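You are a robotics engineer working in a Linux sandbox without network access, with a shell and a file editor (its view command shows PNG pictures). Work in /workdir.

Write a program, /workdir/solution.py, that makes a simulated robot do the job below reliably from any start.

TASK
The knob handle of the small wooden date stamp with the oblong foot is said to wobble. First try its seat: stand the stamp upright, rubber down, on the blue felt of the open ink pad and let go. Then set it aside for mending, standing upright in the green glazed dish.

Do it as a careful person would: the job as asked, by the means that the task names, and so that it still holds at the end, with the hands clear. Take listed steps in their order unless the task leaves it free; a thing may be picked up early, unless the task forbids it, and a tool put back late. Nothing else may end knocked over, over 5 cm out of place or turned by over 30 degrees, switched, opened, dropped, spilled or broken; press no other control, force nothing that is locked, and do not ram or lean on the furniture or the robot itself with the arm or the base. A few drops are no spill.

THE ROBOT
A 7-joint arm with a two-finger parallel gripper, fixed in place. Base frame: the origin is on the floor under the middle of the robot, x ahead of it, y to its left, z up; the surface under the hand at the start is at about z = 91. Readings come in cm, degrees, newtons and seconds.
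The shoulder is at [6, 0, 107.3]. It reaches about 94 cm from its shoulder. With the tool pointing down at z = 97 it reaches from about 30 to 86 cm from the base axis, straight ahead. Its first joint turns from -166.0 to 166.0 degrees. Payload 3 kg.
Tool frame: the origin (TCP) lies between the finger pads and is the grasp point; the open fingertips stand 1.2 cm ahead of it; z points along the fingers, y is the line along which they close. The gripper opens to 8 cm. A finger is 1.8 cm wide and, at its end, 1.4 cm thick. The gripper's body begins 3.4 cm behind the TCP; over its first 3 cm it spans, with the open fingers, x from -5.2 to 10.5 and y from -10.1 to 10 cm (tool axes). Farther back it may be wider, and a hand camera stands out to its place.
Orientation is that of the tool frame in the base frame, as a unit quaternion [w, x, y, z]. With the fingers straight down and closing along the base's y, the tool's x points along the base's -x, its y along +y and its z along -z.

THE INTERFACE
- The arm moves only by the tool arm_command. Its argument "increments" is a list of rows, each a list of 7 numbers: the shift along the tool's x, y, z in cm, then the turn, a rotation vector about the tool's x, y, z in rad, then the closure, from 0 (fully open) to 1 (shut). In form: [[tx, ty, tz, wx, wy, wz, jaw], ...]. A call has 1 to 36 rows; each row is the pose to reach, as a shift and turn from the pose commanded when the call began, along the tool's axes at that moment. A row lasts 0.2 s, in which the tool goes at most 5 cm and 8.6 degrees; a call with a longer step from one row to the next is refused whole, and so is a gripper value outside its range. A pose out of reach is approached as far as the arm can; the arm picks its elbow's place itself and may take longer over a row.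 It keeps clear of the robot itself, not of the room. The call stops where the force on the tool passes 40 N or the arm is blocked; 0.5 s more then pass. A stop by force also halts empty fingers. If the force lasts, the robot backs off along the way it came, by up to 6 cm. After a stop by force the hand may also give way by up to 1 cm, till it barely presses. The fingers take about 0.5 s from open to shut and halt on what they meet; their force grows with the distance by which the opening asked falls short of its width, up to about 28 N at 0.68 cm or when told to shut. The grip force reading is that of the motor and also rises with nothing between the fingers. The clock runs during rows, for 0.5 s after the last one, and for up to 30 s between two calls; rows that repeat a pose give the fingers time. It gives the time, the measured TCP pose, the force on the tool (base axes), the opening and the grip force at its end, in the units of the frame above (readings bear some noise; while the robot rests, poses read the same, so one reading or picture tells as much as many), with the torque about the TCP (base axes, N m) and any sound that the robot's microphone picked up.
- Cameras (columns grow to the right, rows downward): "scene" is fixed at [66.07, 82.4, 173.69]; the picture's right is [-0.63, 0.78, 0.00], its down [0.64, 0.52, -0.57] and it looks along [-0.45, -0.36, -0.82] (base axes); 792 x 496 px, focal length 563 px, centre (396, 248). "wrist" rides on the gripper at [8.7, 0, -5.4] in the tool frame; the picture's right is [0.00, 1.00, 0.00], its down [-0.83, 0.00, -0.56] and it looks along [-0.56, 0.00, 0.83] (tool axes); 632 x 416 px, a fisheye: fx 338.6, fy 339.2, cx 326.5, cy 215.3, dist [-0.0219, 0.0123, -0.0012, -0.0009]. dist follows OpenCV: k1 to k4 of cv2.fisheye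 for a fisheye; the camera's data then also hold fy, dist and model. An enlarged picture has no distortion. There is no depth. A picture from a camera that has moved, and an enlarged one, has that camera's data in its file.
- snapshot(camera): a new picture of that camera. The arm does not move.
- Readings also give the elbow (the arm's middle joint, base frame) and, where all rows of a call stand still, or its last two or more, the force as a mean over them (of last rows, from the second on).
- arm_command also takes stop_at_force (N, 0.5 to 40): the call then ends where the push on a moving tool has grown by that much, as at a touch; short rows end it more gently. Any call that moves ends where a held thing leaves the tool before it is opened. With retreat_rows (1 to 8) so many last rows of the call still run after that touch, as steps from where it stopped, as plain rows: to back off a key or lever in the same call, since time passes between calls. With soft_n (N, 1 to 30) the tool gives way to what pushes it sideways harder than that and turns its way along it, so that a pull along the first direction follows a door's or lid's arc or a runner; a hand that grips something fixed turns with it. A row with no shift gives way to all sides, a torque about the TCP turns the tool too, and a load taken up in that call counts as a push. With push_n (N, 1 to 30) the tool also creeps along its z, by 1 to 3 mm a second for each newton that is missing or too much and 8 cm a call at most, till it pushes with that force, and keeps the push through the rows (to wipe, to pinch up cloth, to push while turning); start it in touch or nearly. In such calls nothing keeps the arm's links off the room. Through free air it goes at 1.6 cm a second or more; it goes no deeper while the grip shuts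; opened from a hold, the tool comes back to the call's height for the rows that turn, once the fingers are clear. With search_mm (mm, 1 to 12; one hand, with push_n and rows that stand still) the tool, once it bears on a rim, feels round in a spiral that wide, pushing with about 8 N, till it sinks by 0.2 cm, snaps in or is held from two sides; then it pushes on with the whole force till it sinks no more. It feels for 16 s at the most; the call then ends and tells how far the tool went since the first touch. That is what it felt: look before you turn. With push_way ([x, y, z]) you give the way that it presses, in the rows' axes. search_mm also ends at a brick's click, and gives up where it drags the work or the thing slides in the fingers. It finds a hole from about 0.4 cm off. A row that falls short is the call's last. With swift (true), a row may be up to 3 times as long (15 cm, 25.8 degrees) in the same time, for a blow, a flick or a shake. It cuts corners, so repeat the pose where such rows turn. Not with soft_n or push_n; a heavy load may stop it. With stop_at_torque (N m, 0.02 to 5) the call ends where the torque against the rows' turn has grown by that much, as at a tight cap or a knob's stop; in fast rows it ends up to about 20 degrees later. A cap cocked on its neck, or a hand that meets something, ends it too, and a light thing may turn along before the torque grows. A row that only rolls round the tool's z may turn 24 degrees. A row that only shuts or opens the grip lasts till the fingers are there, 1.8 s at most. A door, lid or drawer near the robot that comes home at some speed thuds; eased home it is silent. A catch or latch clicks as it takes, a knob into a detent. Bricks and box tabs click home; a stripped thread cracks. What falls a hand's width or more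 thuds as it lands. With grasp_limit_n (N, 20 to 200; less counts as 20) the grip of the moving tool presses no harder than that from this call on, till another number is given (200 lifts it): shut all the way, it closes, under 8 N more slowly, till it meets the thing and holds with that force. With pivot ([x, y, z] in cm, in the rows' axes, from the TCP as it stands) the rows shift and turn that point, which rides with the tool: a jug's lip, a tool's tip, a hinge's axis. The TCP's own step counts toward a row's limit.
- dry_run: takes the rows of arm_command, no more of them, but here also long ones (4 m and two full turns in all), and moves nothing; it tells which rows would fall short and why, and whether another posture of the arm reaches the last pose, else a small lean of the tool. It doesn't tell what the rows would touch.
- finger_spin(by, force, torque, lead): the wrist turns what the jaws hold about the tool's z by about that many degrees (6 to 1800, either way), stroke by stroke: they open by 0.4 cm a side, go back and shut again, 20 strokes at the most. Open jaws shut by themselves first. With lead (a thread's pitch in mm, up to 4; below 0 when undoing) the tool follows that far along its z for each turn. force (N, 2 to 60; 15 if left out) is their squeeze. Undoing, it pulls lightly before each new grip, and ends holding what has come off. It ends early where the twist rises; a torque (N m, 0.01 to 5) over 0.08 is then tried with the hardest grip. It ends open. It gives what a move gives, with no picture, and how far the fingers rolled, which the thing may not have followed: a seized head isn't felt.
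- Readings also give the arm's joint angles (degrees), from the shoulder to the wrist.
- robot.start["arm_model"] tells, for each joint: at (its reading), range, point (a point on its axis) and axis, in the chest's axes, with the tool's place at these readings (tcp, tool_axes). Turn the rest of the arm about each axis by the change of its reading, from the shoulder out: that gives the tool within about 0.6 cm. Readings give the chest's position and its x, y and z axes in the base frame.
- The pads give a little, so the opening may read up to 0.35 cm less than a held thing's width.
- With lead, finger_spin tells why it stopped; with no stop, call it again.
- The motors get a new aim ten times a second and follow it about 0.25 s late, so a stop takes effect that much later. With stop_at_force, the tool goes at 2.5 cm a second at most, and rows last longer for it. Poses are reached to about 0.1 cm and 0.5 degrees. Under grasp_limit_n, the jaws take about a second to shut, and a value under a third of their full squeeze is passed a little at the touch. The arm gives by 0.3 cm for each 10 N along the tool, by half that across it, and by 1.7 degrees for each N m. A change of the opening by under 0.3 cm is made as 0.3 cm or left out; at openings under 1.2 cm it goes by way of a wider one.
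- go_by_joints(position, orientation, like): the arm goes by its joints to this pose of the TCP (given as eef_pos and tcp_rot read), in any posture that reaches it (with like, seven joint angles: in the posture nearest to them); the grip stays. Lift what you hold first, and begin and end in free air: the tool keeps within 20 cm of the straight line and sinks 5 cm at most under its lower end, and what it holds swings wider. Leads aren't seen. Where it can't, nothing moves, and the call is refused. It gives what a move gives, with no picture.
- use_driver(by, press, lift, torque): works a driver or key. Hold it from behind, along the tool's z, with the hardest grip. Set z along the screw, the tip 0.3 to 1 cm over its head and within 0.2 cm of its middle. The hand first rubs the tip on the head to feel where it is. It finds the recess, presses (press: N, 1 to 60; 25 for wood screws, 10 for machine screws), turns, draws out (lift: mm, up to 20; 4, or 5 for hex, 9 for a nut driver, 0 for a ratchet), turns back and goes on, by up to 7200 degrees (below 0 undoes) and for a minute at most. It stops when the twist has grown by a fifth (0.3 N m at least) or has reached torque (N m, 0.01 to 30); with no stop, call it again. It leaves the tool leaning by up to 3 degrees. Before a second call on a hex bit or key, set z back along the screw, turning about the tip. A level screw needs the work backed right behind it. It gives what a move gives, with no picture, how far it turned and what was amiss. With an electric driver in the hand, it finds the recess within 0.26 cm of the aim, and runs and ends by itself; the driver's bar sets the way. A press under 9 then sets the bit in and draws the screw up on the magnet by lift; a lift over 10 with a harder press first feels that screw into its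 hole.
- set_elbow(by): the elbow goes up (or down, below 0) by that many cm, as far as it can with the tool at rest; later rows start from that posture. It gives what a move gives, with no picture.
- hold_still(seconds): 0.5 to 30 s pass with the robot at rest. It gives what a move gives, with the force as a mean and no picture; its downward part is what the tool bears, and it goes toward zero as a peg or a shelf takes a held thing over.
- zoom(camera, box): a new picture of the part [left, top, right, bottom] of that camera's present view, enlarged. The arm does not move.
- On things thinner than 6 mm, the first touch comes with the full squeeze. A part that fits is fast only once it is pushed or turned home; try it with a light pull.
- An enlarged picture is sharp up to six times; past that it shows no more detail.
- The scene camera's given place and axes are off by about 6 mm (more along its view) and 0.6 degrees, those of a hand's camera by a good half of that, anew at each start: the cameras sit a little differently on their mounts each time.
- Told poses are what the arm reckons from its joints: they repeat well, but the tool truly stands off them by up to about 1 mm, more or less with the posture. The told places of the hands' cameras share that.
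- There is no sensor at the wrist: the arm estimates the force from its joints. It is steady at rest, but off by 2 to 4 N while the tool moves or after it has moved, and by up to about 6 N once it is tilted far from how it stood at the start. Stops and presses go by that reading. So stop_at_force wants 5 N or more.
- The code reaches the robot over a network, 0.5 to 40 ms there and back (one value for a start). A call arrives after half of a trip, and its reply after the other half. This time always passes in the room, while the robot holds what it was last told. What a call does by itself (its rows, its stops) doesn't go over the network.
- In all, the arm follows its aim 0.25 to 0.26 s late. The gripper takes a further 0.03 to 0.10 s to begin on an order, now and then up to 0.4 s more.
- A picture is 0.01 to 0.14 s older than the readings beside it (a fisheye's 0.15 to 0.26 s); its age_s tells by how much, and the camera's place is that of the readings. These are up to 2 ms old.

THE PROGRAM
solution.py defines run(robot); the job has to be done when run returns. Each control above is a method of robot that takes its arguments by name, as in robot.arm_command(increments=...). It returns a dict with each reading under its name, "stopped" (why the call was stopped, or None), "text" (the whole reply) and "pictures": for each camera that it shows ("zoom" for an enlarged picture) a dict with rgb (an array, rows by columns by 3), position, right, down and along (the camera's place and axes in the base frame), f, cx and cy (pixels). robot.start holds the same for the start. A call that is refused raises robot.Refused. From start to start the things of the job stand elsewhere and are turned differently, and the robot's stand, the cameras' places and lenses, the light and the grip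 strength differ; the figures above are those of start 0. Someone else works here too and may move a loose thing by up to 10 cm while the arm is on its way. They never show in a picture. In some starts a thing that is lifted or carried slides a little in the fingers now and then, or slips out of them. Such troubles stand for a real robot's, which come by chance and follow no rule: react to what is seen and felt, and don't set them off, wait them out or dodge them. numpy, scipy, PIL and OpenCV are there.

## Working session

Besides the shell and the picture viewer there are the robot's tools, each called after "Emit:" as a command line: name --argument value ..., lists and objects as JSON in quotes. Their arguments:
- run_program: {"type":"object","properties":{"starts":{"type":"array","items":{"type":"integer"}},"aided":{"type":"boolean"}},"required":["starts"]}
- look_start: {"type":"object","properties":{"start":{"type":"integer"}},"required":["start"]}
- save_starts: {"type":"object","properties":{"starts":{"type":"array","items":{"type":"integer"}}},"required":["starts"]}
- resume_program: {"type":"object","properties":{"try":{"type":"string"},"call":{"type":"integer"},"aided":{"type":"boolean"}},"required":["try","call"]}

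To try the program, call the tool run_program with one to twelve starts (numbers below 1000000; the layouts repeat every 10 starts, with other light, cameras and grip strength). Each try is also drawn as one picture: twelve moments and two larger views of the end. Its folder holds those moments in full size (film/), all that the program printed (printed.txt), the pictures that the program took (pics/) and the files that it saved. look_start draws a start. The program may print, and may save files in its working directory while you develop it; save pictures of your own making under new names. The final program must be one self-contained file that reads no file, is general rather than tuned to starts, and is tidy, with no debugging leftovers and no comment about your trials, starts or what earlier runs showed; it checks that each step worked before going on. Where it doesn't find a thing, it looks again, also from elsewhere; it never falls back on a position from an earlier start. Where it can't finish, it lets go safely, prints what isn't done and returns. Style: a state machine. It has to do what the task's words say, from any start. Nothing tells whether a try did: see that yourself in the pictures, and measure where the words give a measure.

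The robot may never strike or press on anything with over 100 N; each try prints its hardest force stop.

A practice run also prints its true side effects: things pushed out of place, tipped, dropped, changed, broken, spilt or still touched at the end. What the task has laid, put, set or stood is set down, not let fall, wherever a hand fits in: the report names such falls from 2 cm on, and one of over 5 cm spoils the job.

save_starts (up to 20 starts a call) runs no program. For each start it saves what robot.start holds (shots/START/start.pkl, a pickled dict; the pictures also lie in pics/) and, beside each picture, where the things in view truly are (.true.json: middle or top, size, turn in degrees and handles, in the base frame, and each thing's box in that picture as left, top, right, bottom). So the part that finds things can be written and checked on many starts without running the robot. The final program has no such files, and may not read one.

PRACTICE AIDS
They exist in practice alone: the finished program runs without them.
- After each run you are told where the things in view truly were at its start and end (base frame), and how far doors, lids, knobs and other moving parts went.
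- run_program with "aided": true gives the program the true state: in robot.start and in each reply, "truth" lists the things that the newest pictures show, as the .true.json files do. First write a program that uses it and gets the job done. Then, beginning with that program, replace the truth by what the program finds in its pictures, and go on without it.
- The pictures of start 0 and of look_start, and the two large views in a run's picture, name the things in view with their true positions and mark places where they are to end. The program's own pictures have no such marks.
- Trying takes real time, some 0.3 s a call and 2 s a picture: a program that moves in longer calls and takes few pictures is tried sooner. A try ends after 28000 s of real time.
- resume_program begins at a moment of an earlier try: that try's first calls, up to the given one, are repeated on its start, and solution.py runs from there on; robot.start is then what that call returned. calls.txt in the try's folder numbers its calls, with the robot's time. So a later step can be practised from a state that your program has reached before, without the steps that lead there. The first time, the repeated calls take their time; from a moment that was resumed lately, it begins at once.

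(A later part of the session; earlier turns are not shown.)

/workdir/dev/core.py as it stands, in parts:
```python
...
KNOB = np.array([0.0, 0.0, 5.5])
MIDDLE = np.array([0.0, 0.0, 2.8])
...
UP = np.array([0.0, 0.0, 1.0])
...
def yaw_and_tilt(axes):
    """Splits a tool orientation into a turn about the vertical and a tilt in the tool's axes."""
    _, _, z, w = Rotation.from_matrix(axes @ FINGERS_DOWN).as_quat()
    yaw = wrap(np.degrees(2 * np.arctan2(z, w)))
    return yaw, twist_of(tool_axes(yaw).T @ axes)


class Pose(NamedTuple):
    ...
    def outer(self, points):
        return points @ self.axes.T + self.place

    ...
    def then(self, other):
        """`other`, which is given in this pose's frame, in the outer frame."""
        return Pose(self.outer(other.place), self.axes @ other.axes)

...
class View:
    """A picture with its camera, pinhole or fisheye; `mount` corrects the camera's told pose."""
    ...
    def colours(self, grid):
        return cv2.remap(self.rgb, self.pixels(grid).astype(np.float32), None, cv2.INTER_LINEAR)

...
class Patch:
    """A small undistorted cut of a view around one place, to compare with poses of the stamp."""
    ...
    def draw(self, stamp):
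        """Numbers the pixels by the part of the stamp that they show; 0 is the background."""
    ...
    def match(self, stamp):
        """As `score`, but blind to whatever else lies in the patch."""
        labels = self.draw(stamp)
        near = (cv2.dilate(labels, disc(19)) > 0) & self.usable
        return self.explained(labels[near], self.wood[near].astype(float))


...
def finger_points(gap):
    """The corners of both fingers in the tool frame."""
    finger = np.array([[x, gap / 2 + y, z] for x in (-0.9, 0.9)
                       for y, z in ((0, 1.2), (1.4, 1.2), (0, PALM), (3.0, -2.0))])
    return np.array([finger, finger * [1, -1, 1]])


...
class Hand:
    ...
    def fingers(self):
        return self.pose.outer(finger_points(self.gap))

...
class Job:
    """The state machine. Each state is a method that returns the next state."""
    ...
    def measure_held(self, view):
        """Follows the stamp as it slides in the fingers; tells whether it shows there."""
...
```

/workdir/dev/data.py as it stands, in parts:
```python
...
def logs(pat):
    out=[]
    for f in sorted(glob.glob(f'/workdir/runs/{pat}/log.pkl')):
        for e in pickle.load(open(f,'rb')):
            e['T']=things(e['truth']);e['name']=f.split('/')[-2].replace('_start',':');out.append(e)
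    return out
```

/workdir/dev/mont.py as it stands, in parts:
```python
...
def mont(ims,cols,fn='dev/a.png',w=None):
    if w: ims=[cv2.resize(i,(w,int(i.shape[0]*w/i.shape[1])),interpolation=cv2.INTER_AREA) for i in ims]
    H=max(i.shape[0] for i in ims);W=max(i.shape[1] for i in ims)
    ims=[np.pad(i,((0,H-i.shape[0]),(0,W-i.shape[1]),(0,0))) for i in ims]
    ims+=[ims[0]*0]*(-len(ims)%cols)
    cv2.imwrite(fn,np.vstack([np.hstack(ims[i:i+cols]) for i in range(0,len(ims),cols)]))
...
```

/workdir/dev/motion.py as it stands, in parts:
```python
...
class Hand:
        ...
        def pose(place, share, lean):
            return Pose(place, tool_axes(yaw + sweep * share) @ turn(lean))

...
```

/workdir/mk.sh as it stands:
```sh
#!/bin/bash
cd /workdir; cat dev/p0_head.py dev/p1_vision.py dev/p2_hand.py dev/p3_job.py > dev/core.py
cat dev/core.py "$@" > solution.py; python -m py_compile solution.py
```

```bash
cd /workdir; cut -c1-230 runs/008_start8/trace.txt | sed -n 1,150p; cat dev/data.py dev/mont.py
```

```text
survey->INSPECT c9 t8 cpu0.6 pic3 None  felt0.6 dish0.5 gap8.0 z111.3 lean-20 q[ 75  33  24  73 -28  62  44]
   fit [15.19 63.5  91.13] tilt1 match0.80 mount [ 0.12 -0.02 -0.2  -0.29  0.33  0.1 ]
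inspect->PICK c17 t17 cpu0.8 pic5 None err[ 0.08 -0.17  0.13] dyaw0 tilt0/0 true[15.1, 63.6, 94.5] gap8.0 z112.9 lean-0 q[ 47  11  33  98  -6  73 -53]
pick->CARRY c27 t33 cpu2.6 pic8 felt err[ 0.02 -0.11  0.08] dyaw0 tilt0/0 true[15.2, 63.5, 98.8] felt0.6 gap2.73 z101.0 lean42 q[ 51  13  29 123 -77  18 -93]
carry->CARRY c31 t36 cpu0.2 pic10 felt err[ 0.23 -0.08  0.03] dyaw-2 tilt0/2 true[12.6, 89.0, 98.7] felt0.6 gap2.67 z100.9 lean42 q[  64   62   40   57  -58   33 -151]
carry->CARRY c37 t39 cpu0.2 pic13 felt err[ 0.15 -0.22 -0.04] dyaw-1 tilt0/8 true[12.6, 89.2, 98.8] felt0.6 gap2.67 z101.0 lean46 q[  65   60   36   60  -61   28 -144]
carry->CARRY c43 t43 cpu0.2 pic16 felt err[ 0.24 -0.06  0.05] dyaw-1 tilt0/8 true[12.5, 88.9, 98.7] felt0.6 gap2.67 z101.0 lean43 q[  65   59   37   60  -58   32 -148]
carry->CARRY c49 t48 cpu0.2 pic19 felt err[ 0.11 -0.   -0.03] dyaw0 tilt0/5 true[12.6, 88.9, 98.6] felt0.6 gap2.67 z100.9 lean40 q[  67   60   36   56  -56   36 -149]
carry->CARRY c51 t49 cpu0.1 pic20 felt err[ 0.19 -0.06 -0.02] dyaw-0 tilt0/5 true[12.5, 89.9, 98.0] felt0.5 gap2.67 z100.3 lean40 q[  68   64   37   50  -55   38 -154]
carry->CARRY c57 t52 cpu0.2 pic23 felt err[ 0.19 -0.07 -0.06] dyaw0 tilt0/5 true[12.4, 90.0, 98.7] felt0.5 gap2.67 z101.0 lean40 q[  69   64   36   50  -53   38 -156]
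carry->CARRY c63 t56 cpu0.2 pic26 felt err[ 0.19 -0.12 -0.07] dyaw-0 tilt0/7 true[12.5, 90.0, 98.7] felt0.5 gap2.67 z101.0 lean40 q[  68   64   38   49  -57   39 -154]
carry->CARRY c69 t61 cpu0.2 pic29 felt err[ 0.23 -0.22 -0.08] dyaw1 tilt0/8 true[12.4, 90.1, 98.6] felt0.5 gap2.64 z100.9 lean37 q[  71   66   38   44  -54   44 -157]
carry->CARRY c73 t63 cpu0.2 pic32 counter err[ 0.15 -0.13 -0.09] dyaw-0 tilt4/8 true[12.4, 90.0, 107.6] gap2.64 z109.9 lean37 q[  78   68   39   25  -49   57 -167]
carry->CARRY c76 t67 cpu0.1 pic33 counter err[ 0.27 -0.12 -0.05] dyaw1 tilt0/4 true[14.9, 63.6, 102.7] gap2.64 z105.1 lean32 q[  32   10   49  124  -32   19 -156]
   stop: stopped in row 5: the held thing left the tool; the commande [] [14.82, 63.43, 100.73] [-1.1, 0.8, -1.1] gap 0.0
carry->CARRY c78 t68 cpu0.2 pic34 counter err[0.18 9.23 1.53] dyaw-57 tilt0/97 true[15.0, 54.2, 93.1] gap0.0 z100.7 lean30 q[  38   15   43  124  -44   18 -148]
carry->SLIPPED c78 t68 cpu0.0 pic34 counter err[0.18 9.23 1.53] dyaw-57 tilt0/97 true[15.0, 54.2, 93.1] gap0.0 z100.7 lean30 q[  38   15   43  124  -44   18 -148]
slipped->INSPECT c79 t71 cpu0.0 pic34 counter err[0.29 9.2  5.85] dyaw-32 tilt0/91 true[14.8, 54.3, 92.5] gap0.0 z100.7 lean30 q[  38   15   43  124  -43   18 -148]
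   fit [13.36 57.24 92.32] tilt88 match0.83 mount [ 0.12 -0.02 -0.2  -0.29  0.33  0.1 ]
inspect->PICK c93 t86 cpu1.0 pic37 counter err[ 0.08 -0.21 -0.08] dyaw-0 tilt88/91 true[14.8, 54.3, 92.5] gap8.0 z113.0 lean0 q[ 25  -2  50 112   2  70 -91]
pick->CARRY c103 t102 cpu4.5 pic40 counter err[ 0.09 -0.2   0.08] dyaw-1 tilt88/86 true[14.8, 54.2, 104.8] gap2.73 z105.0 lean12 q[ 31   7  53 115 -12  72 -27]
carry->CARRY c106 t105 cpu0.3 pic41 counter err[0.19 0.07 0.16] dyaw-2 tilt13/12 true[17.0, 62.0, 102.8] gap2.73 z105.0 lean83 q[ 77  45  31  80 -82 125 -47]
carry->CARRY c108 t108 cpu0.6 pic42 counter err[ 0.58 -0.12  0.05] dyaw-3 tilt0/8 true[16.5, 62.1, 96.4] gap2.73 z98.7 lean87 q[ 79  53  30  77 -85 127 -45]
carry->SET_DOWN c109 t108 cpu0.1 pic43 counter err[ 0.61 -0.1  -0.  ] dyaw-3 tilt1/8 true[16.5, 62.1, 96.4] gap2.73 z98.7 lean87 q[ 79  53  30  77 -85 127 -45]
   stop: stopped in row 11: the force on the tool changed by as much  [] [16.93, 62.11, 97.09] [-0.3, -2.3, 3.7] gap 2.73
   stop: stopped in row 4: the force on the tool changed by as much a [] [16.91, 62.08, 97.07] [-0.5, -2.9, 3.5] gap 2.73
set_down->INSPECT c114 t116 cpu0.0 pic43 counter err[ 1.05 -0.05  0.29] dyaw-2 tilt0/0 true[16.0, 62.1, 94.5] gap5.54 z97.1 lean87 q[ 80  54  30  76 -84 126 -45]
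   fit [16.09 62.04 91.14] tilt1 match0.84 mount [ 0.12 -0.02 -0.2  -0.29  0.33  0.1 ]
inspect->PICK c124 t129 cpu0.7 pic45 counter err[ 0.03 -0.08  0.14] dyaw1 tilt0/0 true[16.0, 62.1, 94.5] gap8.0 z112.8 lean-0 q[  33   42   71   77  -39   87 -140]
pick->SURVEY c125 t129 cpu0.1 pic46 felt err[ 0.03 -0.08  0.14] dyaw1 tilt0/0 true[16.0, 62.1, 94.5] felt0.5 gap8.0 z112.8 lean-0 q[  33   42   71   77  -39   87 -140]
survey->INSPECT c131 t138 cpu0.2 pic48 felt err[ 0.03 -0.08  0.14] dyaw1 tilt0/0 true[16.0, 62.1, 94.5] felt0.2 dish0.3 gap8.0 z111.2 lean-20 q[ 47  47  52  63 -25  67 -31]
   fit [16.01 62.01 91.06] tilt0 match0.85 mount [ 0.12 -0.02 -0.2  -0.29  0.33  0.1 ]
inspect->PICK c139 t148 cpu0.7 pic50 felt err[ 0.02 -0.07  0.06] dyaw1 tilt0/0 true[16.0, 62.1, 94.5] felt0.3 gap8.0 z113.0 lean0 q[  28   37   70   82  -34   84 -113]
   stop: stopped in row 3: the held thing left the tool; the commande [] [16.08, 62.01, 100.95] [1.6, 0.2, 0.9] gap 0.0
pick->CARRY c148 t161 cpu3.0 pic53 felt err[ 4.62 -8.17  1.36] dyaw64 tilt0/95 true[11.4, 70.2, 93.2] felt0.3 gap0.0 z101.0 lean42 q[ 55  36  48  92 -60  94 -45]
carry->SLIPPED c148 t161 cpu0.0 pic53 felt err[ 4.62 -8.17  1.36] dyaw64 tilt0/95 true[11.4, 70.2, 93.2] felt0.3 gap0.0 z101.0 lean42 q[ 55  36  48  92 -60  94 -45]
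slipped->INSPECT c149 t164 cpu0.0 pic53 felt err[ 5.04 -7.79  6.39] dyaw54 tilt0/91 true[11.0, 69.8, 92.5] felt0.3 gap0.0 z100.9 lean42 q[ 55  36  48  92 -60  94 -45]
   fit [12.04 66.33 92.41] tilt87 match0.82 mount [ 0.12 -0.02 -0.2  -0.29  0.33  0.1 ]
inspect->PICK c163 t178 cpu0.9 pic56 felt err[ 0.14 -0.1   0.09] dyaw1 tilt87/91 true[11.0, 69.8, 92.5] felt0.3 gap7.97 z112.9 lean-0 q[ 46  21  48  90 -16  76  21]
pick->CARRY c174 t201 cpu4.7 pic59 counter err[ 0.14 -0.07  0.12] dyaw2 tilt87/91 true[11.0, 69.7, 104.8] gap2.73 z105.0 lean-0 q[  44   54   71   73  -51   86 -176]
carry->CARRY c178 t208 cpu0.2 pic60 counter err[-0.05 -0.09  0.09] dyaw7 tilt13/13 true[15.5, 63.5, 103.1] gap2.7 z105.0 lean74 q[ 73  44  39  80 -82 120 -53]
carry->CARRY c180 t210 cpu0.5 pic61 counter err[ 0.01 -0.13  0.16] dyaw7 tilt0/3 true[15.1, 63.6, 96.4] gap2.7 z98.3 lean86 q[ 79  54  34  77 -89 125 -47]
carry->SET_DOWN c181 t210 cpu0.5 pic62 counter err[ 0.03 -0.15  0.14] dyaw7 tilt0/3 true[15.1, 63.6, 96.4] gap2.7 z98.3 lean86 q[ 79  54  34  77 -89 125 -47]
   stop: stopped in row 11: the force on the tool changed by as much  [] [14.92, 63.59, 96.56] [-0.6, -2.5, 2.5] gap 2.7
   stop: stopped in row 4: the force on the tool changed by as much a [] [14.91, 63.59, 96.53] [0.3, -2.8, 2.2] gap 2.7
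set_down->INSPECT c186 t218 cpu0.0 pic62 counter err[ 0.08 -0.27  0.31] dyaw8 tilt0/0 true[15.1, 63.7, 94.5] gap5.51 z96.5 lean86 q[ 79  56  33  77 -89 125 -46]
   fit [15.19 63.64 91.09] tilt1 match0.83 mount [ 0.12 -0.02 -0.2  -0.29  0.33  0.1 ]
inspect->PICK c196 t232 cpu0.7 pic64 counter err[ 0.17 -0.11  0.09] dyaw-1 tilt0/0 true[15.1, 63.7, 94.5] gap8.0 z112.9 lean0 q[  37   49   76   71  -47   92 -152]
   stop: stopped in row 3: the held thing left the tool; the commande [] [15.17, 63.63, 100.96] [-0.3, -0.5, 1.0] gap 0.0
pick->CARRY c206 t247 cpu2.5 pic67 felt err[2.47 7.99 0.59] dyaw36 tilt0/100 true[12.8, 55.6, 94.0] felt0.3 gap0.0 z101.0 lean42 q[ 57  39  48  87 -61  97 -45]
carry->SLIPPED c206 t247 cpu0.0 pic67 felt err[2.47 7.99 0.59] dyaw36 tilt0/100 true[12.8, 55.6, 94.0] felt0.3 gap0.0 z101.0 lean42 q[ 57  39  48  87 -61  97 -45]
slipped->INSPECT c207 t250 cpu0.0 pic67 felt err[1.69 8.99 5.69] dyaw-17 tilt0/113 true[13.5, 54.6, 93.2] felt0.3 gap0.0 z101.0 lean42 q[ 57  39  48  87 -61  97 -45]
   fit [13.39 57.54 94.85] tilt115 match0.64 mount [ 0.12 -0.02 -0.2  -0.29  0.33  0.1 ]
inspect->SURVEY c225 t268 cpu0.9 pic71 felt err[1.69 8.99 5.69] dyaw-17 tilt0/113 true[13.5, 54.6, 93.2] felt0.3 gap8.0 z113.0 lean-0 q[  14   39   89   97  -39   84 -148]
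survey->INSPECT c226 t268 cpu0.4 pic72 felt err[1.69 8.99 5.69] dyaw-17 tilt0/113 true[13.5, 54.6, 93.2] felt0.3 dish0.3 gap8.0 z113.0 lean-0 q[  14   39   89   97  -39   84 -148]
   fit [34.96 83.25 91.35] tilt58 match0.72 mount [ 0.12 -0.02 -0.2  -0.29  0.33  0.1 ]
inspect->PICK c235 t283 cpu0.8 pic74 felt err[20.8  25.76  0.  ] dyaw83 tilt58/113 true[13.5, 54.6, 93.2] felt0.3 gap8.0 z110.0 lean-20 q[ 39  28  42  89 -29  52  29]
pick->INSPECT c246 t303 cpu1.0 pic77 counter err[20.8  25.76  0.  ] dyaw83 tilt58/113 true[13.5, 54.6, 93.2] gap5.45 z94.3 lean24 q[  37   67   58   65  -61   50 -164]
   dry: would fall short: row 2, 3, 4, 5, 6, 7, 8, 9, 10, 11 (row 2: the arm is stretched; short by 1.6 cm and 8.0 degrees; another posture of the a
   fit [35.18 83.01 91.01] tilt54 match0.73 mount [ 0.12 -0.02 -0.2  -0.29  0.33  0.1 ]
inspect->PICK c258 t321 cpu0.9 pic79 counter err[20.98 25.66 -0.14] dyaw68 tilt54/113 true[13.5, 54.6, 93.2] gap7.95 z110.0 lean-20 q[ 48  29  36  84 -33  58  48]
pick->INSPECT c266 t330 cpu0.6 pic82 counter err[20.98 25.66 -0.14] dyaw68 tilt54/113 true[13.5, 54.6, 93.2] gap5.45 z94.2 lean-15 q[ 51  62  37  53 -36  59   6]
   dry: would fall short: row 2, 3, 4, 5, 6, 7 (row 2: the arm is stretched; short by 1.7 cm and 3.0 degrees; another posture of the arm reaches the
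   fit [34.73 83.17 90.86] tilt53 match0.73 mount [ 0.12 -0.02 -0.2  -0.29  0.33  0.1 ]
inspect->PICK c277 t342 cpu0.8 pic84 counter err[20.76 25.82 -0.22] dyaw79 tilt53/113 true[13.5, 54.6, 93.2] gap7.95 z110.0 lean-20 q[ 64  48  35  52 -45  82  78]
   dry: would fall short: row 2, 3, 4, 5, 6, 7, 8 (row 2: the arm is stretched; short by 0.2 cm and 7.0 degrees; another posture of the arm reaches 
pick->INSPECT c287 t356 cpu0.6 pic87 counter err[20.76 25.82 -0.22] dyaw79 tilt53/113 true[13.5, 54.6, 93.2] gap5.45 z94.2 lean-15 q[ 51  63  38  51 -36  60   2]
   fit [36.91 82.1  91.24] tilt56 match0.73 mount [ 0.12 -0.02 -0.2  -0.29  0.33  0.1 ]
inspect->PICK c297 t366 cpu0.8 pic89 counter err[21.43 25.38 -0.  ] dyaw60 tilt56/113 true[13.5, 54.6, 93.2] gap7.95 z110.0 lean-20 q[ 66  45  28  54 -39  80  76]
   dry: would fall short: row 2, 3, 4, 5, 6, 7, 8, 9, 10, 11, 12, 13 (row 2: the arm is stretched; short by 0.2 cm and 7.0 degrees; another posture 
pick->INSPECT c308 t385 cpu0.8 pic92 counter err[21.43 25.38 -0.  ] dyaw60 tilt56/113 true[13.5, 54.6, 93.2] gap5.45 z94.3 lean24 q[  53   56   32   63  -47   49 -134]
   dry: would fall short: row 2, 3, 4, 5, 6, 7, 8, 9 (row 2: the arm is stretched; short by 1.9 cm and 8.0 degrees; another posture of the arm reach
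   fit [35.13 83.28 91.49] tilt60 match0.76 mount [ 0.12 -0.02 -0.2  -0.29  0.33  0.1 ]
inspect->PICK c320 t402 cpu1.0 pic94 counter err[20.98 25.72  0.04] dyaw-89 tilt60/113 true[13.5, 54.6, 93.2] gap7.95 z109.9 lean-20 q[ 59  26  22  85 -25  55  44]
pick->INSPECT c328 t411 cpu0.8 pic97 counter err[20.98 25.72  0.04] dyaw-89 tilt60/113 true[13.5, 54.6, 93.2] gap5.45 z94.2 lean-15 q[ 57  59  25  54 -23  56   1]
   dry: would fall short: row 2, 3, 4, 5, 6, 7 (row 2: the arm is stretched; short by 1.6 cm and 3.0 degrees; another posture of the arm reaches the
   fit [31.37 83.1  92.27] tilt70 match0.70 mount [ 0.12 -0.02 -0.2  -0.29  0.33  0.1 ]
inspect->PICK c339 t423 cpu0.9 pic99 counter err[19.69 25.76  0.27] dyaw-66 tilt70/113 true[13.5, 54.6, 93.2] gap7.95 z110.1 lean-20 q[ 68  46  26  52 -38  80  76]
   dry: would fall short: row 2, 3, 4, 5, 6, 7 (row 2: the arm is stretched; short by 0.1 cm and 7.0 degrees; another posture of the arm reaches the
pick->INSPECT c346 t435 cpu1.0 pic101 counter err[19.69 25.76  0.27] dyaw-66 tilt70/113 true[13.5, 54.6, 93.2] gap5.45 z105.1 lean43 q[ 85  54 -40  58  77  69  94]
   dry: would fall short: row 2, 3, 4, 5, 6, 7, 8 (row 2: joint 7 at its end (1 is at the shoulder); short by 2.3 cm and 13.0 degrees; another postu
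   fit [36.46 82.48 91.35] tilt57 match0.73 mount [ 0.12 -0.02 -0.2  -0.29  0.33  0.1 ]
inspect->PICK c357 t448 cpu0.9 pic103 counter err[21.25 25.5   0.06] dyaw67 tilt57/113 true[13.5, 54.6, 93.2] gap7.95 z110.1 lean-20 q[104  26 -42  91  26  50 -20]
pick->INSPECT c368 t465 cpu1.2 pic106 counter err[21.25 25.5   0.06] dyaw67 tilt57/113 true[13.5, 54.6, 93.2] gap5.54 z94.4 lean38 q[  87   49  -21   81    4   16 -160]
   dry: would fall short: row 2, 3, 4, 5, 6, 7, 8, 9 (row 2: the arm is stretched; short by 1.0 cm and 7.0 degrees; another posture of the arm reach
   fit [35.25 83.13 91.13] tilt56 match0.73 mount [ 0.12 -0.02 -0.2  -0.29  0.33  0.1 ]
inspect->PICK c380 t482 cpu1.0 pic108 counter err[21.03 25.71 -0.12] dyaw-63 tilt56/113 true[13.5, 54.6, 93.2] gap8.0 z110.0 lean-20 q[111  32 -44  86  15  53  22]
pick->INSPECT c388 t491 cpu0.7 pic111 counter err[21.03 25.71 -0.12] dyaw-63 tilt56/113 true[13.5, 54.6, 93.2] gap5.51 z94.3 lean-15 q[ 84  60 -26  53  28  58 -16]
   fit [36.7  82.1  91.18] tilt54 match0.74 mount [ 0.12 -0.02 -0.2  -0.29  0.33  0.1 ]
inspect->PICK c398 t501 cpu0.9 pic113 counter err[21.36 25.33  0.02] dyaw60 tilt54/113 true[13.5, 54.6, 93.2] gap8.0 z110.0 lean-20 q[105  50 -46  55  17  75  56]
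pick->INSPECT c406 t510 cpu0.7 pic116 counter err[21.36 25.33  0.02] dyaw60 tilt54/113 true[13.5, 54.6, 93.2] gap5.51 z94.4 lean-15 q[ 88  61 -33  52  26  59  13]
   fit [35.49 83.1  91.41] tilt58 match0.71 mount [ 0.12 -0.02 -0.2  -0.29  0.33  0.1 ]
inspect->PICK c416 t520 cpu0.9 pic118 counter err[21.08 25.66  0.04] dyaw-75 tilt58/113 true[13.5, 54.6, 93.2] gap8.0 z110.0 lean-20 q[ 82  30 -25  79  30  61 -56]
pick->INSPECT c424 t529 cpu0.6 pic121 counter err[21.08 25.66  0.04] dyaw-75 tilt58/113 true[13.5, 54.6, 93.2] gap5.51 z94.2 lean-15 q[ 85  60 -28  54  29  57 -12]
   fit [31.66 83.23 92.14] tilt69 match0.68 mount [ 0.12 -0.02 -0.2  -0.29  0.33  0.1 ]
inspect->PICK c434 t540 cpu0.8 pic123 counter err[19.77 25.79  0.23] dyaw-65 tilt69/113 true[13.5, 54.6, 93.2] gap8.0 z110.0 lean-20 q[107  50 -49  55  19  74  56]
   dry: would fall short: row 2, 3, 4, 5, 6, 7, 8 (row 2: the arm is stretched; short by 0.2 cm and 7.0 degrees; another posture of the arm reaches 
pick->INSPECT c441 t549 cpu0.4 pic125 counter err[19.77 25.79  0.23] dyaw-65 tilt69/113 true[13.5, 54.6, 93.2] gap5.51 z105.1 lean43 q[ 88  53 -43  61  78  67  96]
   dry: would fall short: row 2, 3, 4, 5, 6, 7, 8 (row 2: joint 7 at its end (1 is at the shoulder); short by 2.3 cm and 14.0 degrees; another postu
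   fit [36.97 82.17 91.51] tilt59 match0.71 mount [ 0.12 -0.02 -0.2  -0.29  0.33  0.1 ]
inspect->PICK c452 t563 cpu0.9 pic127 counter err[21.46 25.36  0.14] dyaw57 tilt59/113 true[13.5, 54.6, 93.2] gap8.0 z110.0 lean-20 q[106  27 -44  91  27  50 -21]
pick->INSPECT c460 t571 cpu0.5 pic130 counter err[21.46 25.36  0.14] dyaw57 tilt59/113 true[13.5, 54.6, 93.2] gap5.51 z94.6 lean-15 q[ 91  63 -40  51  32  60  14]
   fit [35.53 83.25 91.69] tilt62 match0.70 mount [ 0.12 -0.02 -0.2  -0.29  0.33  0.1 ]
inspect->PICK c470 t582 cpu0.9 pic132 counter err[21.09 25.72  0.15] dyaw-82 tilt62/113 true[13.5, 54.6, 93.2] gap8.0 z110.0 lean-20 q[ 88  33 -35  78  36  64 -59]
pick->INSPECT c478 t591 cpu0.6 pic135 counter err[21.09 25.72  0.15] dyaw-82 tilt62/113 true[13.5, 54.6, 93.2] gap5.51 z94.2 lean-15 q[ 89  62 -37  53  37  59 -15]
   fit [36.74 82.13 91.2 ] tilt55 match0.73 mount [ 0.12 -0.02 -0.2  -0.29  0.33  0.1 ]
inspect->PICK c488 t601 cpu0.9 pic137 counter err[21.4  25.34  0.01] dyaw59 tilt55/113 true[13.5, 54.6, 93.2] gap8.0 z110.1 lean-20 q[109  54 -57  54  27  77  53]
pick->INSPECT c496 t610 cpu0.7 pic140 counter err[21.4  25.34  0.01] dyaw59 tilt55/113 true[13.5, 54.6, 93.2] gap5.51 z94.4 lean-15 q[ 92  65 -42  51  36  61  10]
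   fit [35.62 83.08 91.42] tilt59 match0.73 mount [ 0.12 -0.02 -0.2  -0.29  0.33  0.1 ]
inspect->PICK c506 t621 cpu1.0 pic142 counter err[21.13 25.66  0.04] dyaw82 tilt59/113 true[13.5, 54.6, 93.2] gap8.0 z110.0 lean-20 q[ 89  32 -35  78  36  63 -58]
pick->INSPECT c514 t630 cpu0.7 pic145 counter err[21.13 25.66  0.04] dyaw82 tilt59/113 true[13.5, 54.6, 93.2] gap5.51 z94.2 lean-15 q[ 90  62 -39  54  39  59 -14]
   fit [36.92 82.13 91.17] tilt56 match0.73 mount [ 0.12 -0.02 -0.2  -0.29  0.33  0.1 ]
inspect->PICK c524 t640 cpu0.8 pic147 counter err[21.46 25.4  -0.06] dyaw56 tilt56/113 true[13.5, 54.6, 93.2] gap8.0 z110.0 lean-20 q[109  55 -58  53  28  78  53]
pick->INSPECT c532 t649 cpu0.4 pic150 counter err[21.46 25.4  -0.06] dyaw56 tilt56/113 true[13.5, 54.6, 93.2] gap5.51 z94.7 lean-15 q[ 92  65 -44  50  37  62  13]
   fit [35.55 83.04 91.41] tilt58 match0.73 mount [ 0.12 -0.02 -0.2  -0.29  0.33  0.1 ]
inspect->PICK c542 t659 cpu0.8 pic152 counter err[21.11 25.63  0.06] dyaw86 tilt58/113 true[13.5, 54.6, 93.2] gap8.0 z110.0 lean-20 q[ 90  33 -37  78  38  64 -59]
pick->INSPECT c550 t668 cpu0.6 pic155 counter err[21.11 25.63  0.06] dyaw86 tilt58/113 true[13.5, 54.6, 93.2] gap5.51 z94.3 lean-15 q[ 90  63 -40  53  40  60 -15]
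   fit [34.6  83.02 90.74] tilt51 match0.72 mount [ 0.12 -0.02 -0.2  -0.29  0.33  0.1 ]
inspect->PICK c560 t678 cpu0.7 pic157 counter err[20.71 25.74 -0.25] dyaw82 tilt51/113 true[13.5, 54.6, 93.2] gap8.0 z110.0 lean-20 q[110  55 -60  55  30  77  52]
   dry: would fall short: row 2, 3, 4, 5, 6, 7, 8 (row 2: the arm is stretched; short by 0.2 cm and 7.0 degrees; another posture of the arm reaches 
pick->INSPECT c570 t691 cpu0.5 pic160 counter err[20.71 25.74 -0.25] dyaw82 tilt51/113 true[13.5, 54.6, 93.2] gap5.51 z94.2 lean-15 q[ 89  63 -40  52  43  61 -26]
   dry: would fall short: row 2, 3, 4, 5, 6, 7 (row 2: the arm is stretched; short by 1.6 cm and 3.0 degrees; another posture of the arm reaches the
   fit [35.03 83.23 90.69] tilt53 match0.72 mount [ 0.12 -0.02 -0.2  -0.29  0.33  0.1 ]
inspect->PICK c581 t704 cpu0.7 pic162 counter err[20.95 25.89 -0.41] dyaw77 tilt53/113 true[13.5, 54.6, 93.2] gap8.0 z110.0 lean-20 q[109  55 -58  54  28  77  53]
   dry: would fall short: row 2, 3, 4, 5, 6, 7, 8 (row 2: the arm is stretched; short by 0.2 cm and 8.0 degrees; another posture of the arm reaches 
pick->INSPECT c591 t718 cpu0.5 pic165 counter err[20.95 25.89 -0.41] dyaw77 tilt53/113 true[13.5, 54.6, 93.2] gap5.51 z94.0 lean-15 q[ 88  64 -38  50  41  62 -22]
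   fit [36.79 82.16 91.11] tilt55 match0.73 mount [ 0.12 -0.02 -0.2  -0.29  0.33  0.1 ]
inspect->PICK c601 t728 cpu0.7 pic167 counter err[21.43 25.4  -0.06] dyaw61 tilt55/113 true[13.5, 54.6, 93.2] gap8.0 z110.0 lean-20 q[112  57 -63  54  33  78  52]
pick->INSPECT c609 t737 cpu0.4 pic170 counter err[21.43 25.4  -0.06] dyaw61 tilt55/113 true[13.5, 54.6, 93.2] gap5.51 z94.5 lean-15 q[ 94  66 -48  51  42  62  10]
   fit [35.7  82.99 91.2 ] tilt57 match0.72 mount [ 0.12 -0.02 -0.2  -0.29  0.33  0.1 ]
inspect->PICK c619 t747 cpu0.7 pic172 counter err[21.13 25.66 -0.08] dyaw76 tilt57/113 true[13.5, 54.6, 93.2] gap8.0 z110.0 lean-20 q[ 93  35 -42  78  41  65 -60]
pick->INSPECT c627 t756 cpu0.5 pic175 counter err[21.13 25.66 -0.08] dyaw76 tilt57/113 true[13.5, 54.6, 93.2] gap5.51 z94.2 lean-15 q[ 92  64 -44  52  44  61 -13]
   fit [34.85 83.16 90.82] tilt53 match0.73 mount [ 0.12 -0.02 -0.2  -0.29  0.33  0.1 ]
inspect->PICK c637 t766 cpu0.7 pic177 counter err[20.83 25.83 -0.27] dyaw80 tilt53/113 true[13.5, 54.6, 93.2] gap8.0 z110.0 lean-20 q[111  57 -64  53  33  79  51]
   dry: would fall short: row 2, 3, 4, 5, 6, 7, 8 (row 2: the arm is stretched; short by 0.2 cm and 7.0 degrees; another posture of the arm reaches 
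pick->INSPECT c647 t779 cpu0.5 pic180 counter err[20.83 25.83 -0.27] dyaw80 tilt53/113 true[13.5, 54.6, 93.2] gap5.51 z94.2 lean-15 q[ 91  64 -43  52  46  61 -24]
   dry: would fall short: row 2, 3, 4, 5, 6, 7, 8 (row 2: the arm is stretched; short by 1.7 cm and 3.0 degrees; another posture of the arm reaches 
   fit [36.6  82.19 91.02] tilt53 match0.72 mount [ 0.12 -0.02 -0.2  -0.29  0.33  0.1 ]
inspect->PICK c658 t791 cpu0.6 pic182 counter err[21.36 25.39 -0.08] dyaw60 tilt53/113 true[13.5, 54.6, 93.2] gap8.0 z110.1 lean-20 q[110  57 -63  53  33  79  52]
pick->INSPECT c666 t799 cpu0.5 pic185 counter err[21.36 25.39 -0.08] dyaw60 tilt53/113 true[13.5, 54.6, 93.2] gap5.51 z94.3 lean-15 q[ 94  66 -47  52  42  62   6]
   dry: would fall short: row 2, 3, 4, 5, 6, 7 (row 2: the arm is stretched; short by 0.6 cm and 1.0 degrees; another posture of the arm reaches the
   fit [34.42 83.16 91.33] tilt57 match0.72 mount [ 0.12 -0.02 -0.2  -0.29  0.33  0.1 ]
inspect->PICK c677 t812 cpu0.7 pic187 counter err[20.82 25.62  0.03] dyaw-78 tilt57/113 true[13.5, 54.6, 93.2] gap8.0 z110.0 lean-20 q[ 86  45 -44  61  49  79 -75]
pick->INSPECT c685 t820 cpu0.5 pic190 counter err[20.82 25.62  0.03] dyaw-78 tilt57/113 true[13.5, 54.6, 93.2] gap5.51 z94.2 lean-15 q[ 90  66 -45  50  50  65 -35]
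   fit [33.59 83.26 90.99] tilt55 match0.73 mount [ 0.12 -0.02 -0.2  -0.29  0.33  0.1 ]
inspect->PICK c695 t832 cpu0.7 pic192 counter err[20.43 25.81 -0.22] dyaw90 tilt55/113 true[13.5, 54.6, 93.2] gap8.0 z110.0 lean-20 q[123  53 -72  74  41  68  28]
pick->GIVE_UP c696 t832 cpu0.1 pic193 counter err[20.43 25.81 -0.22] dyaw90 tilt55/113 true[13.5, 54.6, 93.2] gap8.0 z110.0 lean-20 q[123  53 -72  74  41  68  28]
give_up-> c696 t832 cpu0.0 pic193 counter err[20.43 25.81 -0.22] dyaw90 tilt55/113 true[13.5, 54.6, 93.2] gap8.0 z110.0 lean-20 q[123  53 -72  74  41  68  28]
import pickle,json,glob,os,numpy as np
def things(L):
    return {t['name']+('T' if 'top' in t else ''):t for t in L}
def shots():
    out=[]
    for s in sorted(map(int,os.listdir('/workdir/shots'))):
        d=pickle.load(open(f'/workdir/shots/{s}/start.pkl','rb'))
        for c in ('scene','wrist'):
            T=things(json.load(open(f'/workdir/shots/{s}/pics/000_{c}.true.json'))['things'])
            out.append(dict(name=f'{s}',cam=c,pic=d['pictures'][c],T=T,start=d,tag='start'))
    return out
def logs(pat):
    out=[]
    for f in sorted(glob.glob(f'/workdir/runs/{pat}/log.pkl')):
        for e in pickle.load(open(f,'rb')):
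            e['T']=things(e['truth']);e['name']=f.split('/')[-2].replace('_start',':');out.append(e)
    return out
import sys,pickle,cv2,numpy as np
def mont(ims,cols,fn='dev/a.png',w=None):
    if w: ims=[cv2.resize(i,(w,int(i.shape[0]*w/i.shape[1])),interpolation=cv2.INTER_AREA) for i in ims]
    H=max(i.shape[0] for i in ims);W=max(i.shape[1] for i in ims)
    ims=[np.pad(i,((0,H-i.shape[0]),(0,W-i.shape[1]),(0,0))) for i in ims]
    ims+=[ims[0]*0]*(-len(ims)%cols)
    cv2.imwrite(fn,np.vstack([np.hstack(ims[i:i+cols]) for i in range(0,len(ims),cols)]))
def lab(rgb,t):
    im=np.ascontiguousarray(rgb[:,:,::-1]);cv2.putText(im,t,(4,22),0,.7,(0,255,255),2);return im
```

```bash
cd /workdir; cat > dev/show.py <<'E'
import sys; sys.path.insert(0,'dev')
from data import *; from mont import *
L=logs(sys.argv[1]); idx=[int(i) for i in sys.argv[2].split(',')]
mont([lab(L[i]['pic']['rgb'],f"{i} {L[i]['tag']}") for i in idx],int(sys.argv[3]) if len(sys.argv)>3 else 3,w=int(sys.argv[4]) if len(sys.argv)>4 else 632)
E
python dev/show.py 008_start8 10,12,19,33,68,69,70,72,73; nproc
```

```text
2
```

View /workdir/dev/a.png

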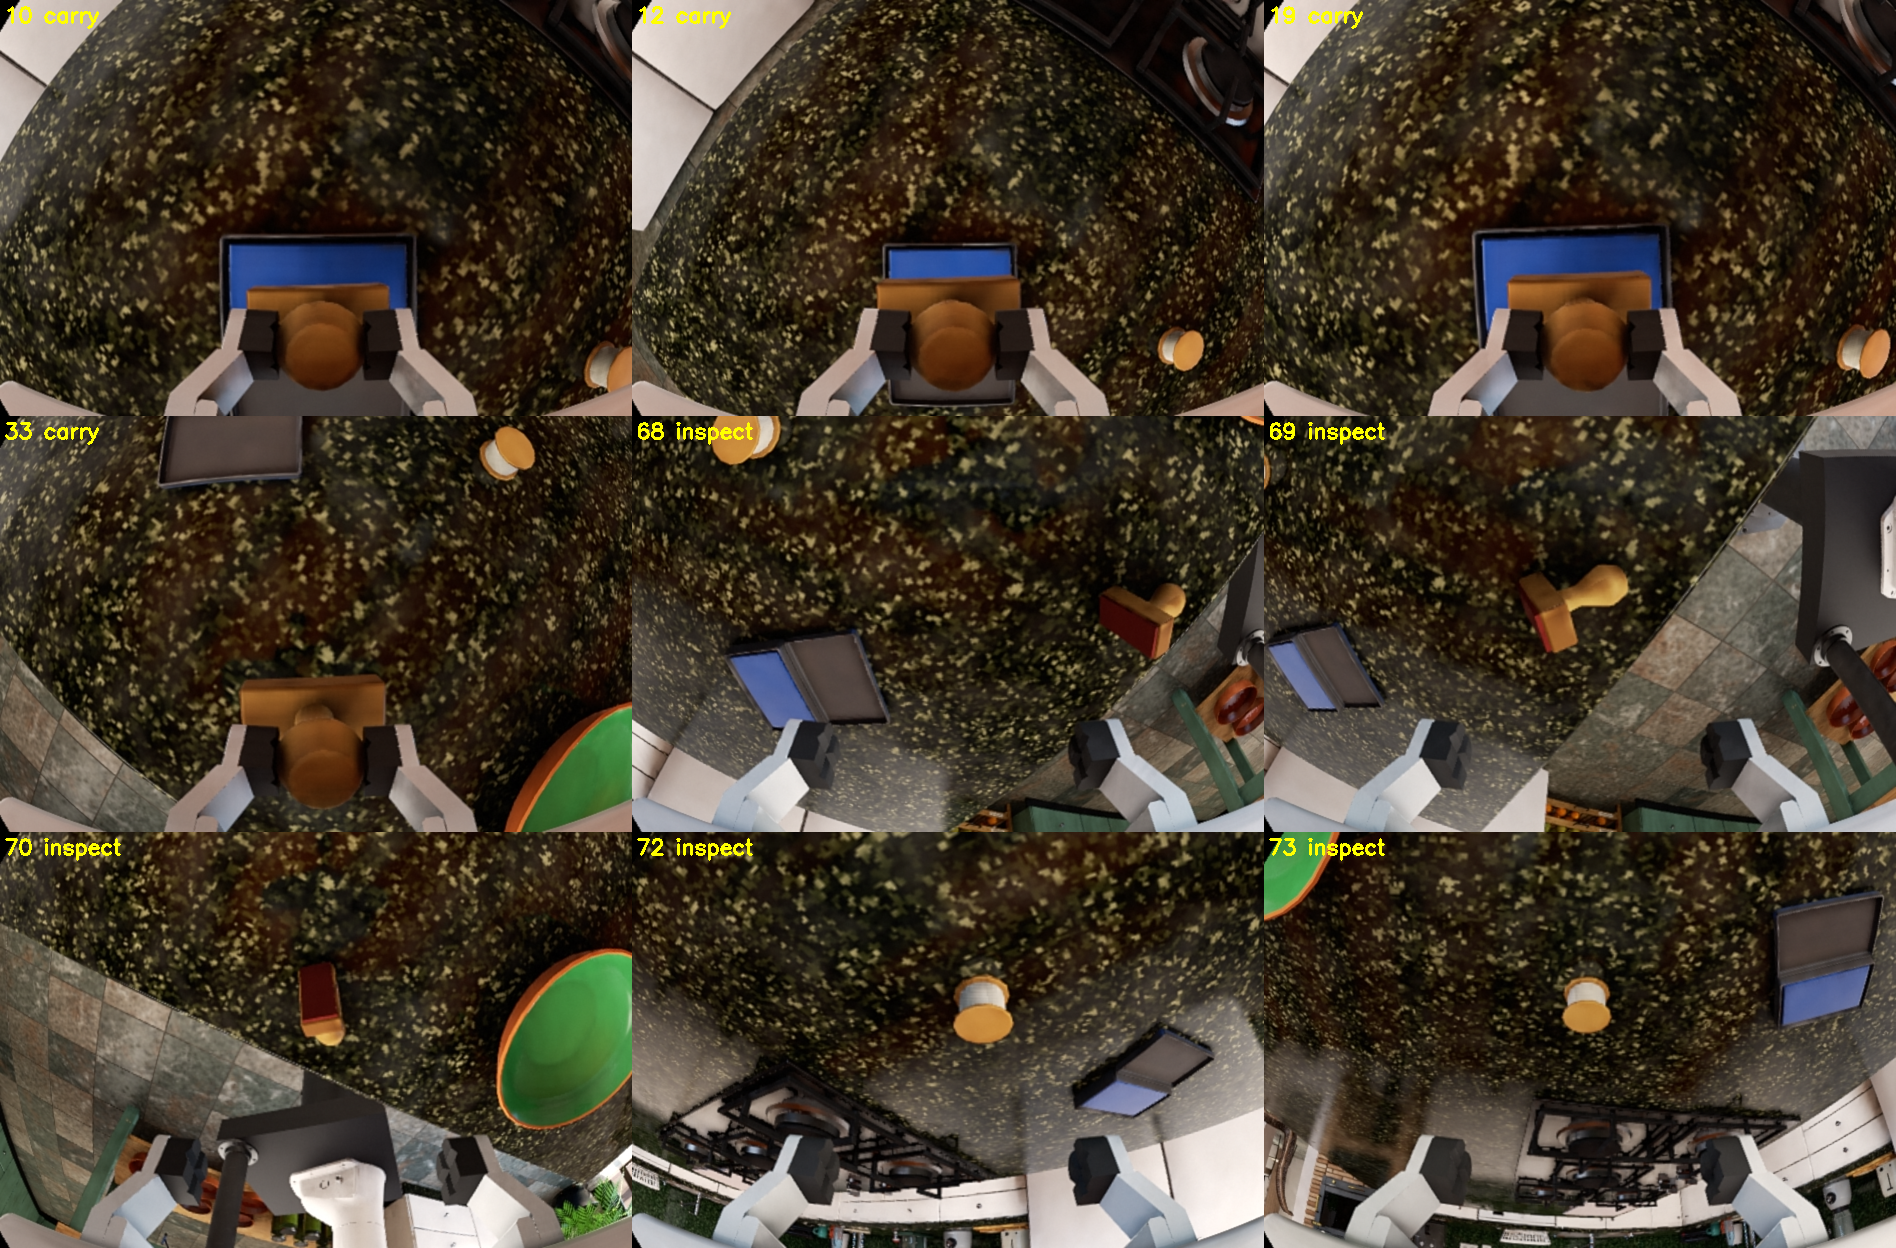

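```bash
cd /workdir; cat dev/t_vis4.py | head -40; cat > dev/t_held.py <<'E'
import sys; sys.path.insert(0,'dev')
from data import *; from mont import *
from core import *
import types
np.set_printoptions(precision=2,suppress=True,linewidth=200)
ims=[]
for k,e in enumerate(logs(sys.argv[1])):
    if e['tag']!='carry' or e['cam']!='wrist' or e['gap']<.8 or 'date stamp' not in e['T']: continue
    J=types.SimpleNamespace(); H=types.SimpleNamespace(); J.hand=H
    H.pose=Pose(*e['pose']); H.fingers=lambda: H.pose.outer(finger_points(e['gap']))
    J.held=Pose(*e['held']); J.hold_point=KNOB
    v=View(e['pic'],Pose(*e['mount'])) if e['mount'] else View(e['pic'])
    before=H.pose.then(J.held)
    ok=Job.measure_held(J,v); st=H.pose.then(J.held); t=e['T']['date stamp']
    p=Patch(v,st.outer(MIDDLE),H.fingers())
    print(e['name'],k,ok,f"tilt before {before.tilt:.1f} est {st.tilt:.1f} true {t['tilt']} err",(st.outer(UP*3.5)-t['centre'])@H.pose.axes,f"match {p.match(st):.2f} lean {yaw_and_tilt(H.pose.axes)[1]}", 'up in tool',st.axes[:,2]@H.pose.axes)
    steps=(np.arange(432)/3-72)/p.focal
    im=v.colours(p.camera.outer(np.stack(np.broadcast_arrays(steps,steps[:,None],1.),-1))).clip(0,255).astype(np.uint8)
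    L=cv2.resize(p.draw(st),(432,432),interpolation=cv2.INTER_NEAREST)
    im[cv2.morphologyEx(L,cv2.MORPH_GRADIENT,np.ones((2,2),np.uint8))>0]=(0,255,0)
    im[cv2.resize(p.usable.astype(np.uint8),(432,432))==0]//=2
    ims.append(lab(im,f"{k} {st.tilt:.0f}/{t['tilt']}"))
mont(ims[:20],5,w=380)
E
./mk.sh dev/dbg.py; python dev/t_held.py 008_start8
```

```text
import sys,time;sys.path.insert(0,'dev')
exec(open('dev/p0_head.py').read()+open('dev/p1_vision.py').read())
from data import *;from mont import *
np.set_printoptions(precision=2,suppress=True,linewidth=150)
def show(p,v,st,txt):
    steps = (np.arange(p.SIZE) - p.SIZE / 2) / p.focal
    grid = p.camera.outer(np.stack(np.broadcast_arrays(steps, steps[:, None], 1.0), -1))
    a=v.colours(grid).clip(0,255).astype(np.uint8)[:,:,::-1].copy();l=p.draw(st)
    edge=(l!=np.roll(l,1,0))|(l!=np.roll(l,1,1));a[edge]=(255,255,0)
    b=cv2.cvtColor((p.wood*200).clip(0,255).astype(np.uint8),cv2.COLOR_GRAY2BGR);b[~p.usable]=(80,0,0)
    cv2.putText(b,txt,(1,10),0,.35,(0,255,255),1);return np.hstack([a,b])
if __name__=='__main__':
  ims=[];R={}
  for e in logs('006*'):
    t=e['T'].get('date stamp')
    if e['cam']!='wrist' or not t or t['tilt']>0 or e['jaw']>0 or e['tag'] not in('hover','down','left_dish'):continue
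    v=View(e['pic']);tr=Pose(np.array(t['centre'])-[0,0,3.5],spin(t['yaw']))
    if apart(tr.place,e['pose'][0])>2:continue
    p=Patch(v,tr.outer(MIDDLE));st,sc=fit_stamp([p],Pose(tr.place+[.4,-.4,0],spin(t['yaw']+10)),ON_A_LEVEL)
    yaw=yaw_and_tilt(e['pose'][1])[0];err=(st.place-tr.place)@spin(yaw)
    R.setdefault(e['name'],[]).append(f"{e['tag'][0]}{err[:2]}{wrap(st.yaw-tr.yaw):.0f} {p.match(st):.2f}")
    ims.append(show(p,v,st,e['name']+e['tag']))
  for k in R:print(k,*R[k])
  mont(ims[:30],5)
008:8 8 True tilt before 0.0 est 0.4 true 0 err [0.04 0.15 0.05] match 0.78 lean [ 0.21 42.34 -0.  ] up in tool [ 0.68 -0.   -0.73]
008:8 10 True tilt before 0.5 est 4.2 true 2 err [ 0.    0.13 -0.02] match 0.87 lean [-0.83 42.23 -0.  ] up in tool [ 0.71  0.06 -0.7 ]
008:8 12 True tilt before 3.7 est 3.3 true 5 err [-0.05  0.09  0.  ] match 0.83 lean [-0.75 42.15 -0.  ] up in tool [ 0.66  0.07 -0.75]
008:8 13 True tilt before 0.3 est 2.7 true 8 err [-0.02  0.14  0.06] match 0.84 lean [-2.75 45.61  0.  ] up in tool [ 0.68  0.05 -0.73]
008:8 15 True tilt before 2.6 est 2.2 true 8 err [-0.01  0.24  0.11] match 0.83 lean [-2.75 45.55 -0.  ] up in tool [ 0.69  0.04 -0.73]
008:8 16 True tilt before 0.2 est 3.1 true 8 err [-0.01  0.21 -0.01] match 0.84 lean [-2.34 42.82 -0.  ] up in tool [ 0.65  0.07 -0.76]
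008:8 18 True tilt before 3.1 est 3.3 true 8 err [-0.05  0.21  0.05] match 0.80 lean [-2.29 42.71  0.  ] up in tool [ 0.64  0.07 -0.76]
008:8 19 True tilt before 0.2 est 0.8 true 5 err [-0.05  0.12  0.01] match 0.85 lean [-4.28 40.36  0.  ] up in tool [ 0.64  0.07 -0.77]
008:8 20 True tilt before 0.2 est 0.5 true 5 err [-0.05  0.2   0.  ] match 0.85 lean [-4.76 39.84  0.  ] up in tool [ 0.64  0.07 -0.77]
008:8 22 True tilt before 0.4 est 0.7 true 5 err [-0.08  0.24  0.03] match 0.82 lean [-4.83 39.68 -0.  ] up in tool [ 0.63  0.07 -0.77]
008:8 23 True tilt before 0.2 est 1.3 true 5 err [-0.12  0.15 -0.  ] match 0.85 lean [-4.31 39.73 -0.  ] up in tool [ 0.63  0.09 -0.77]
008:8 25 True tilt before 1.2 est 1.2 true 5 err [-0.01  0.13  0.04] match 0.80 lean [-4.31 39.73 -0.  ] up in tool [ 0.63  0.09 -0.77]
008:8 26 True tilt before 0.2 est 3.1 true 7 err [-0.11  0.23  0.08] match 0.84 lean [-5.43 39.71 -0.  ] up in tool [ 0.6   0.09 -0.8 ]
008:8 28 True tilt before 3.0 est 3.2 true 9 err [-0.14  0.29 -0.05] match 0.83 lean [-5.51 39.76  0.  ] up in tool [ 0.6   0.08 -0.8 ]
008:8 29 True tilt before 0.1 est 5.0 true 8 err [-0.14  0.13  0.05] match 0.86 lean [-5.49 36.76  0.  ] up in tool [ 0.53  0.11 -0.84]
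008:8 31 True tilt before 3.9 est 4.3 true 8 err [-0.15  0.19  0.02] match 0.77 lean [-5.33 36.6   0.  ] up in tool [ 0.53  0.09 -0.84]
008:8 32 True tilt before 3.9 est 5.1 true 8 err [-0.17  0.25  0.01] match 0.75 lean [-5.33 36.6   0.  ] up in tool [ 0.52  0.07 -0.85]
008:8 33 True tilt before 0.3 est 1.9 true 4 err [-0.04  0.23  0.03] match 0.83 lean [-4.7  32.14  0.  ] up in tool [ 0.51  0.1  -0.86]
008:8 40 True tilt before 88.4 est 85.4 true 86 err [ 0.13 -0.03  0.1 ] match 0.80 lean [-0.06 12.23  0.  ] up in tool [ 0.99 -0.04  0.13]
008:8 41 True tilt before 13.3 est 4.1 true 12 err [ 0.07 -0.14  0.58] match 0.69 lean [ 2.66 83.05 -0.  ] up in tool [ 1.    0.01 -0.06]
008:8 42 True tilt before 0.2 est 0.7 true 8 err [ 0.05 -0.13  0.58] match 0.75 lean [-0.7  87.36  0.  ] up in tool [ 1.    0.01 -0.06]
008:8 59 True tilt before 86.9 est 88.1 true 91 err [0.1  0.11 0.01] match 0.80 lean [ 0.02 -0.16  0.  ] up in tool [ 1.    0.04 -0.04]
008:8 60 True tilt before 13.2 est 10.5 true 13 err [0.17 0.15 0.22] match 0.73 lean [-4.97 74.39 -0.  ] up in tool [ 1.    0.03 -0.09]
008:8 61 True tilt before 0.3 est 2.3 true 3 err [0.15 0.15 0.15] match 0.73 lean [-1.94 85.51 -0.  ] up in tool [ 0.99  0.01 -0.12]
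```

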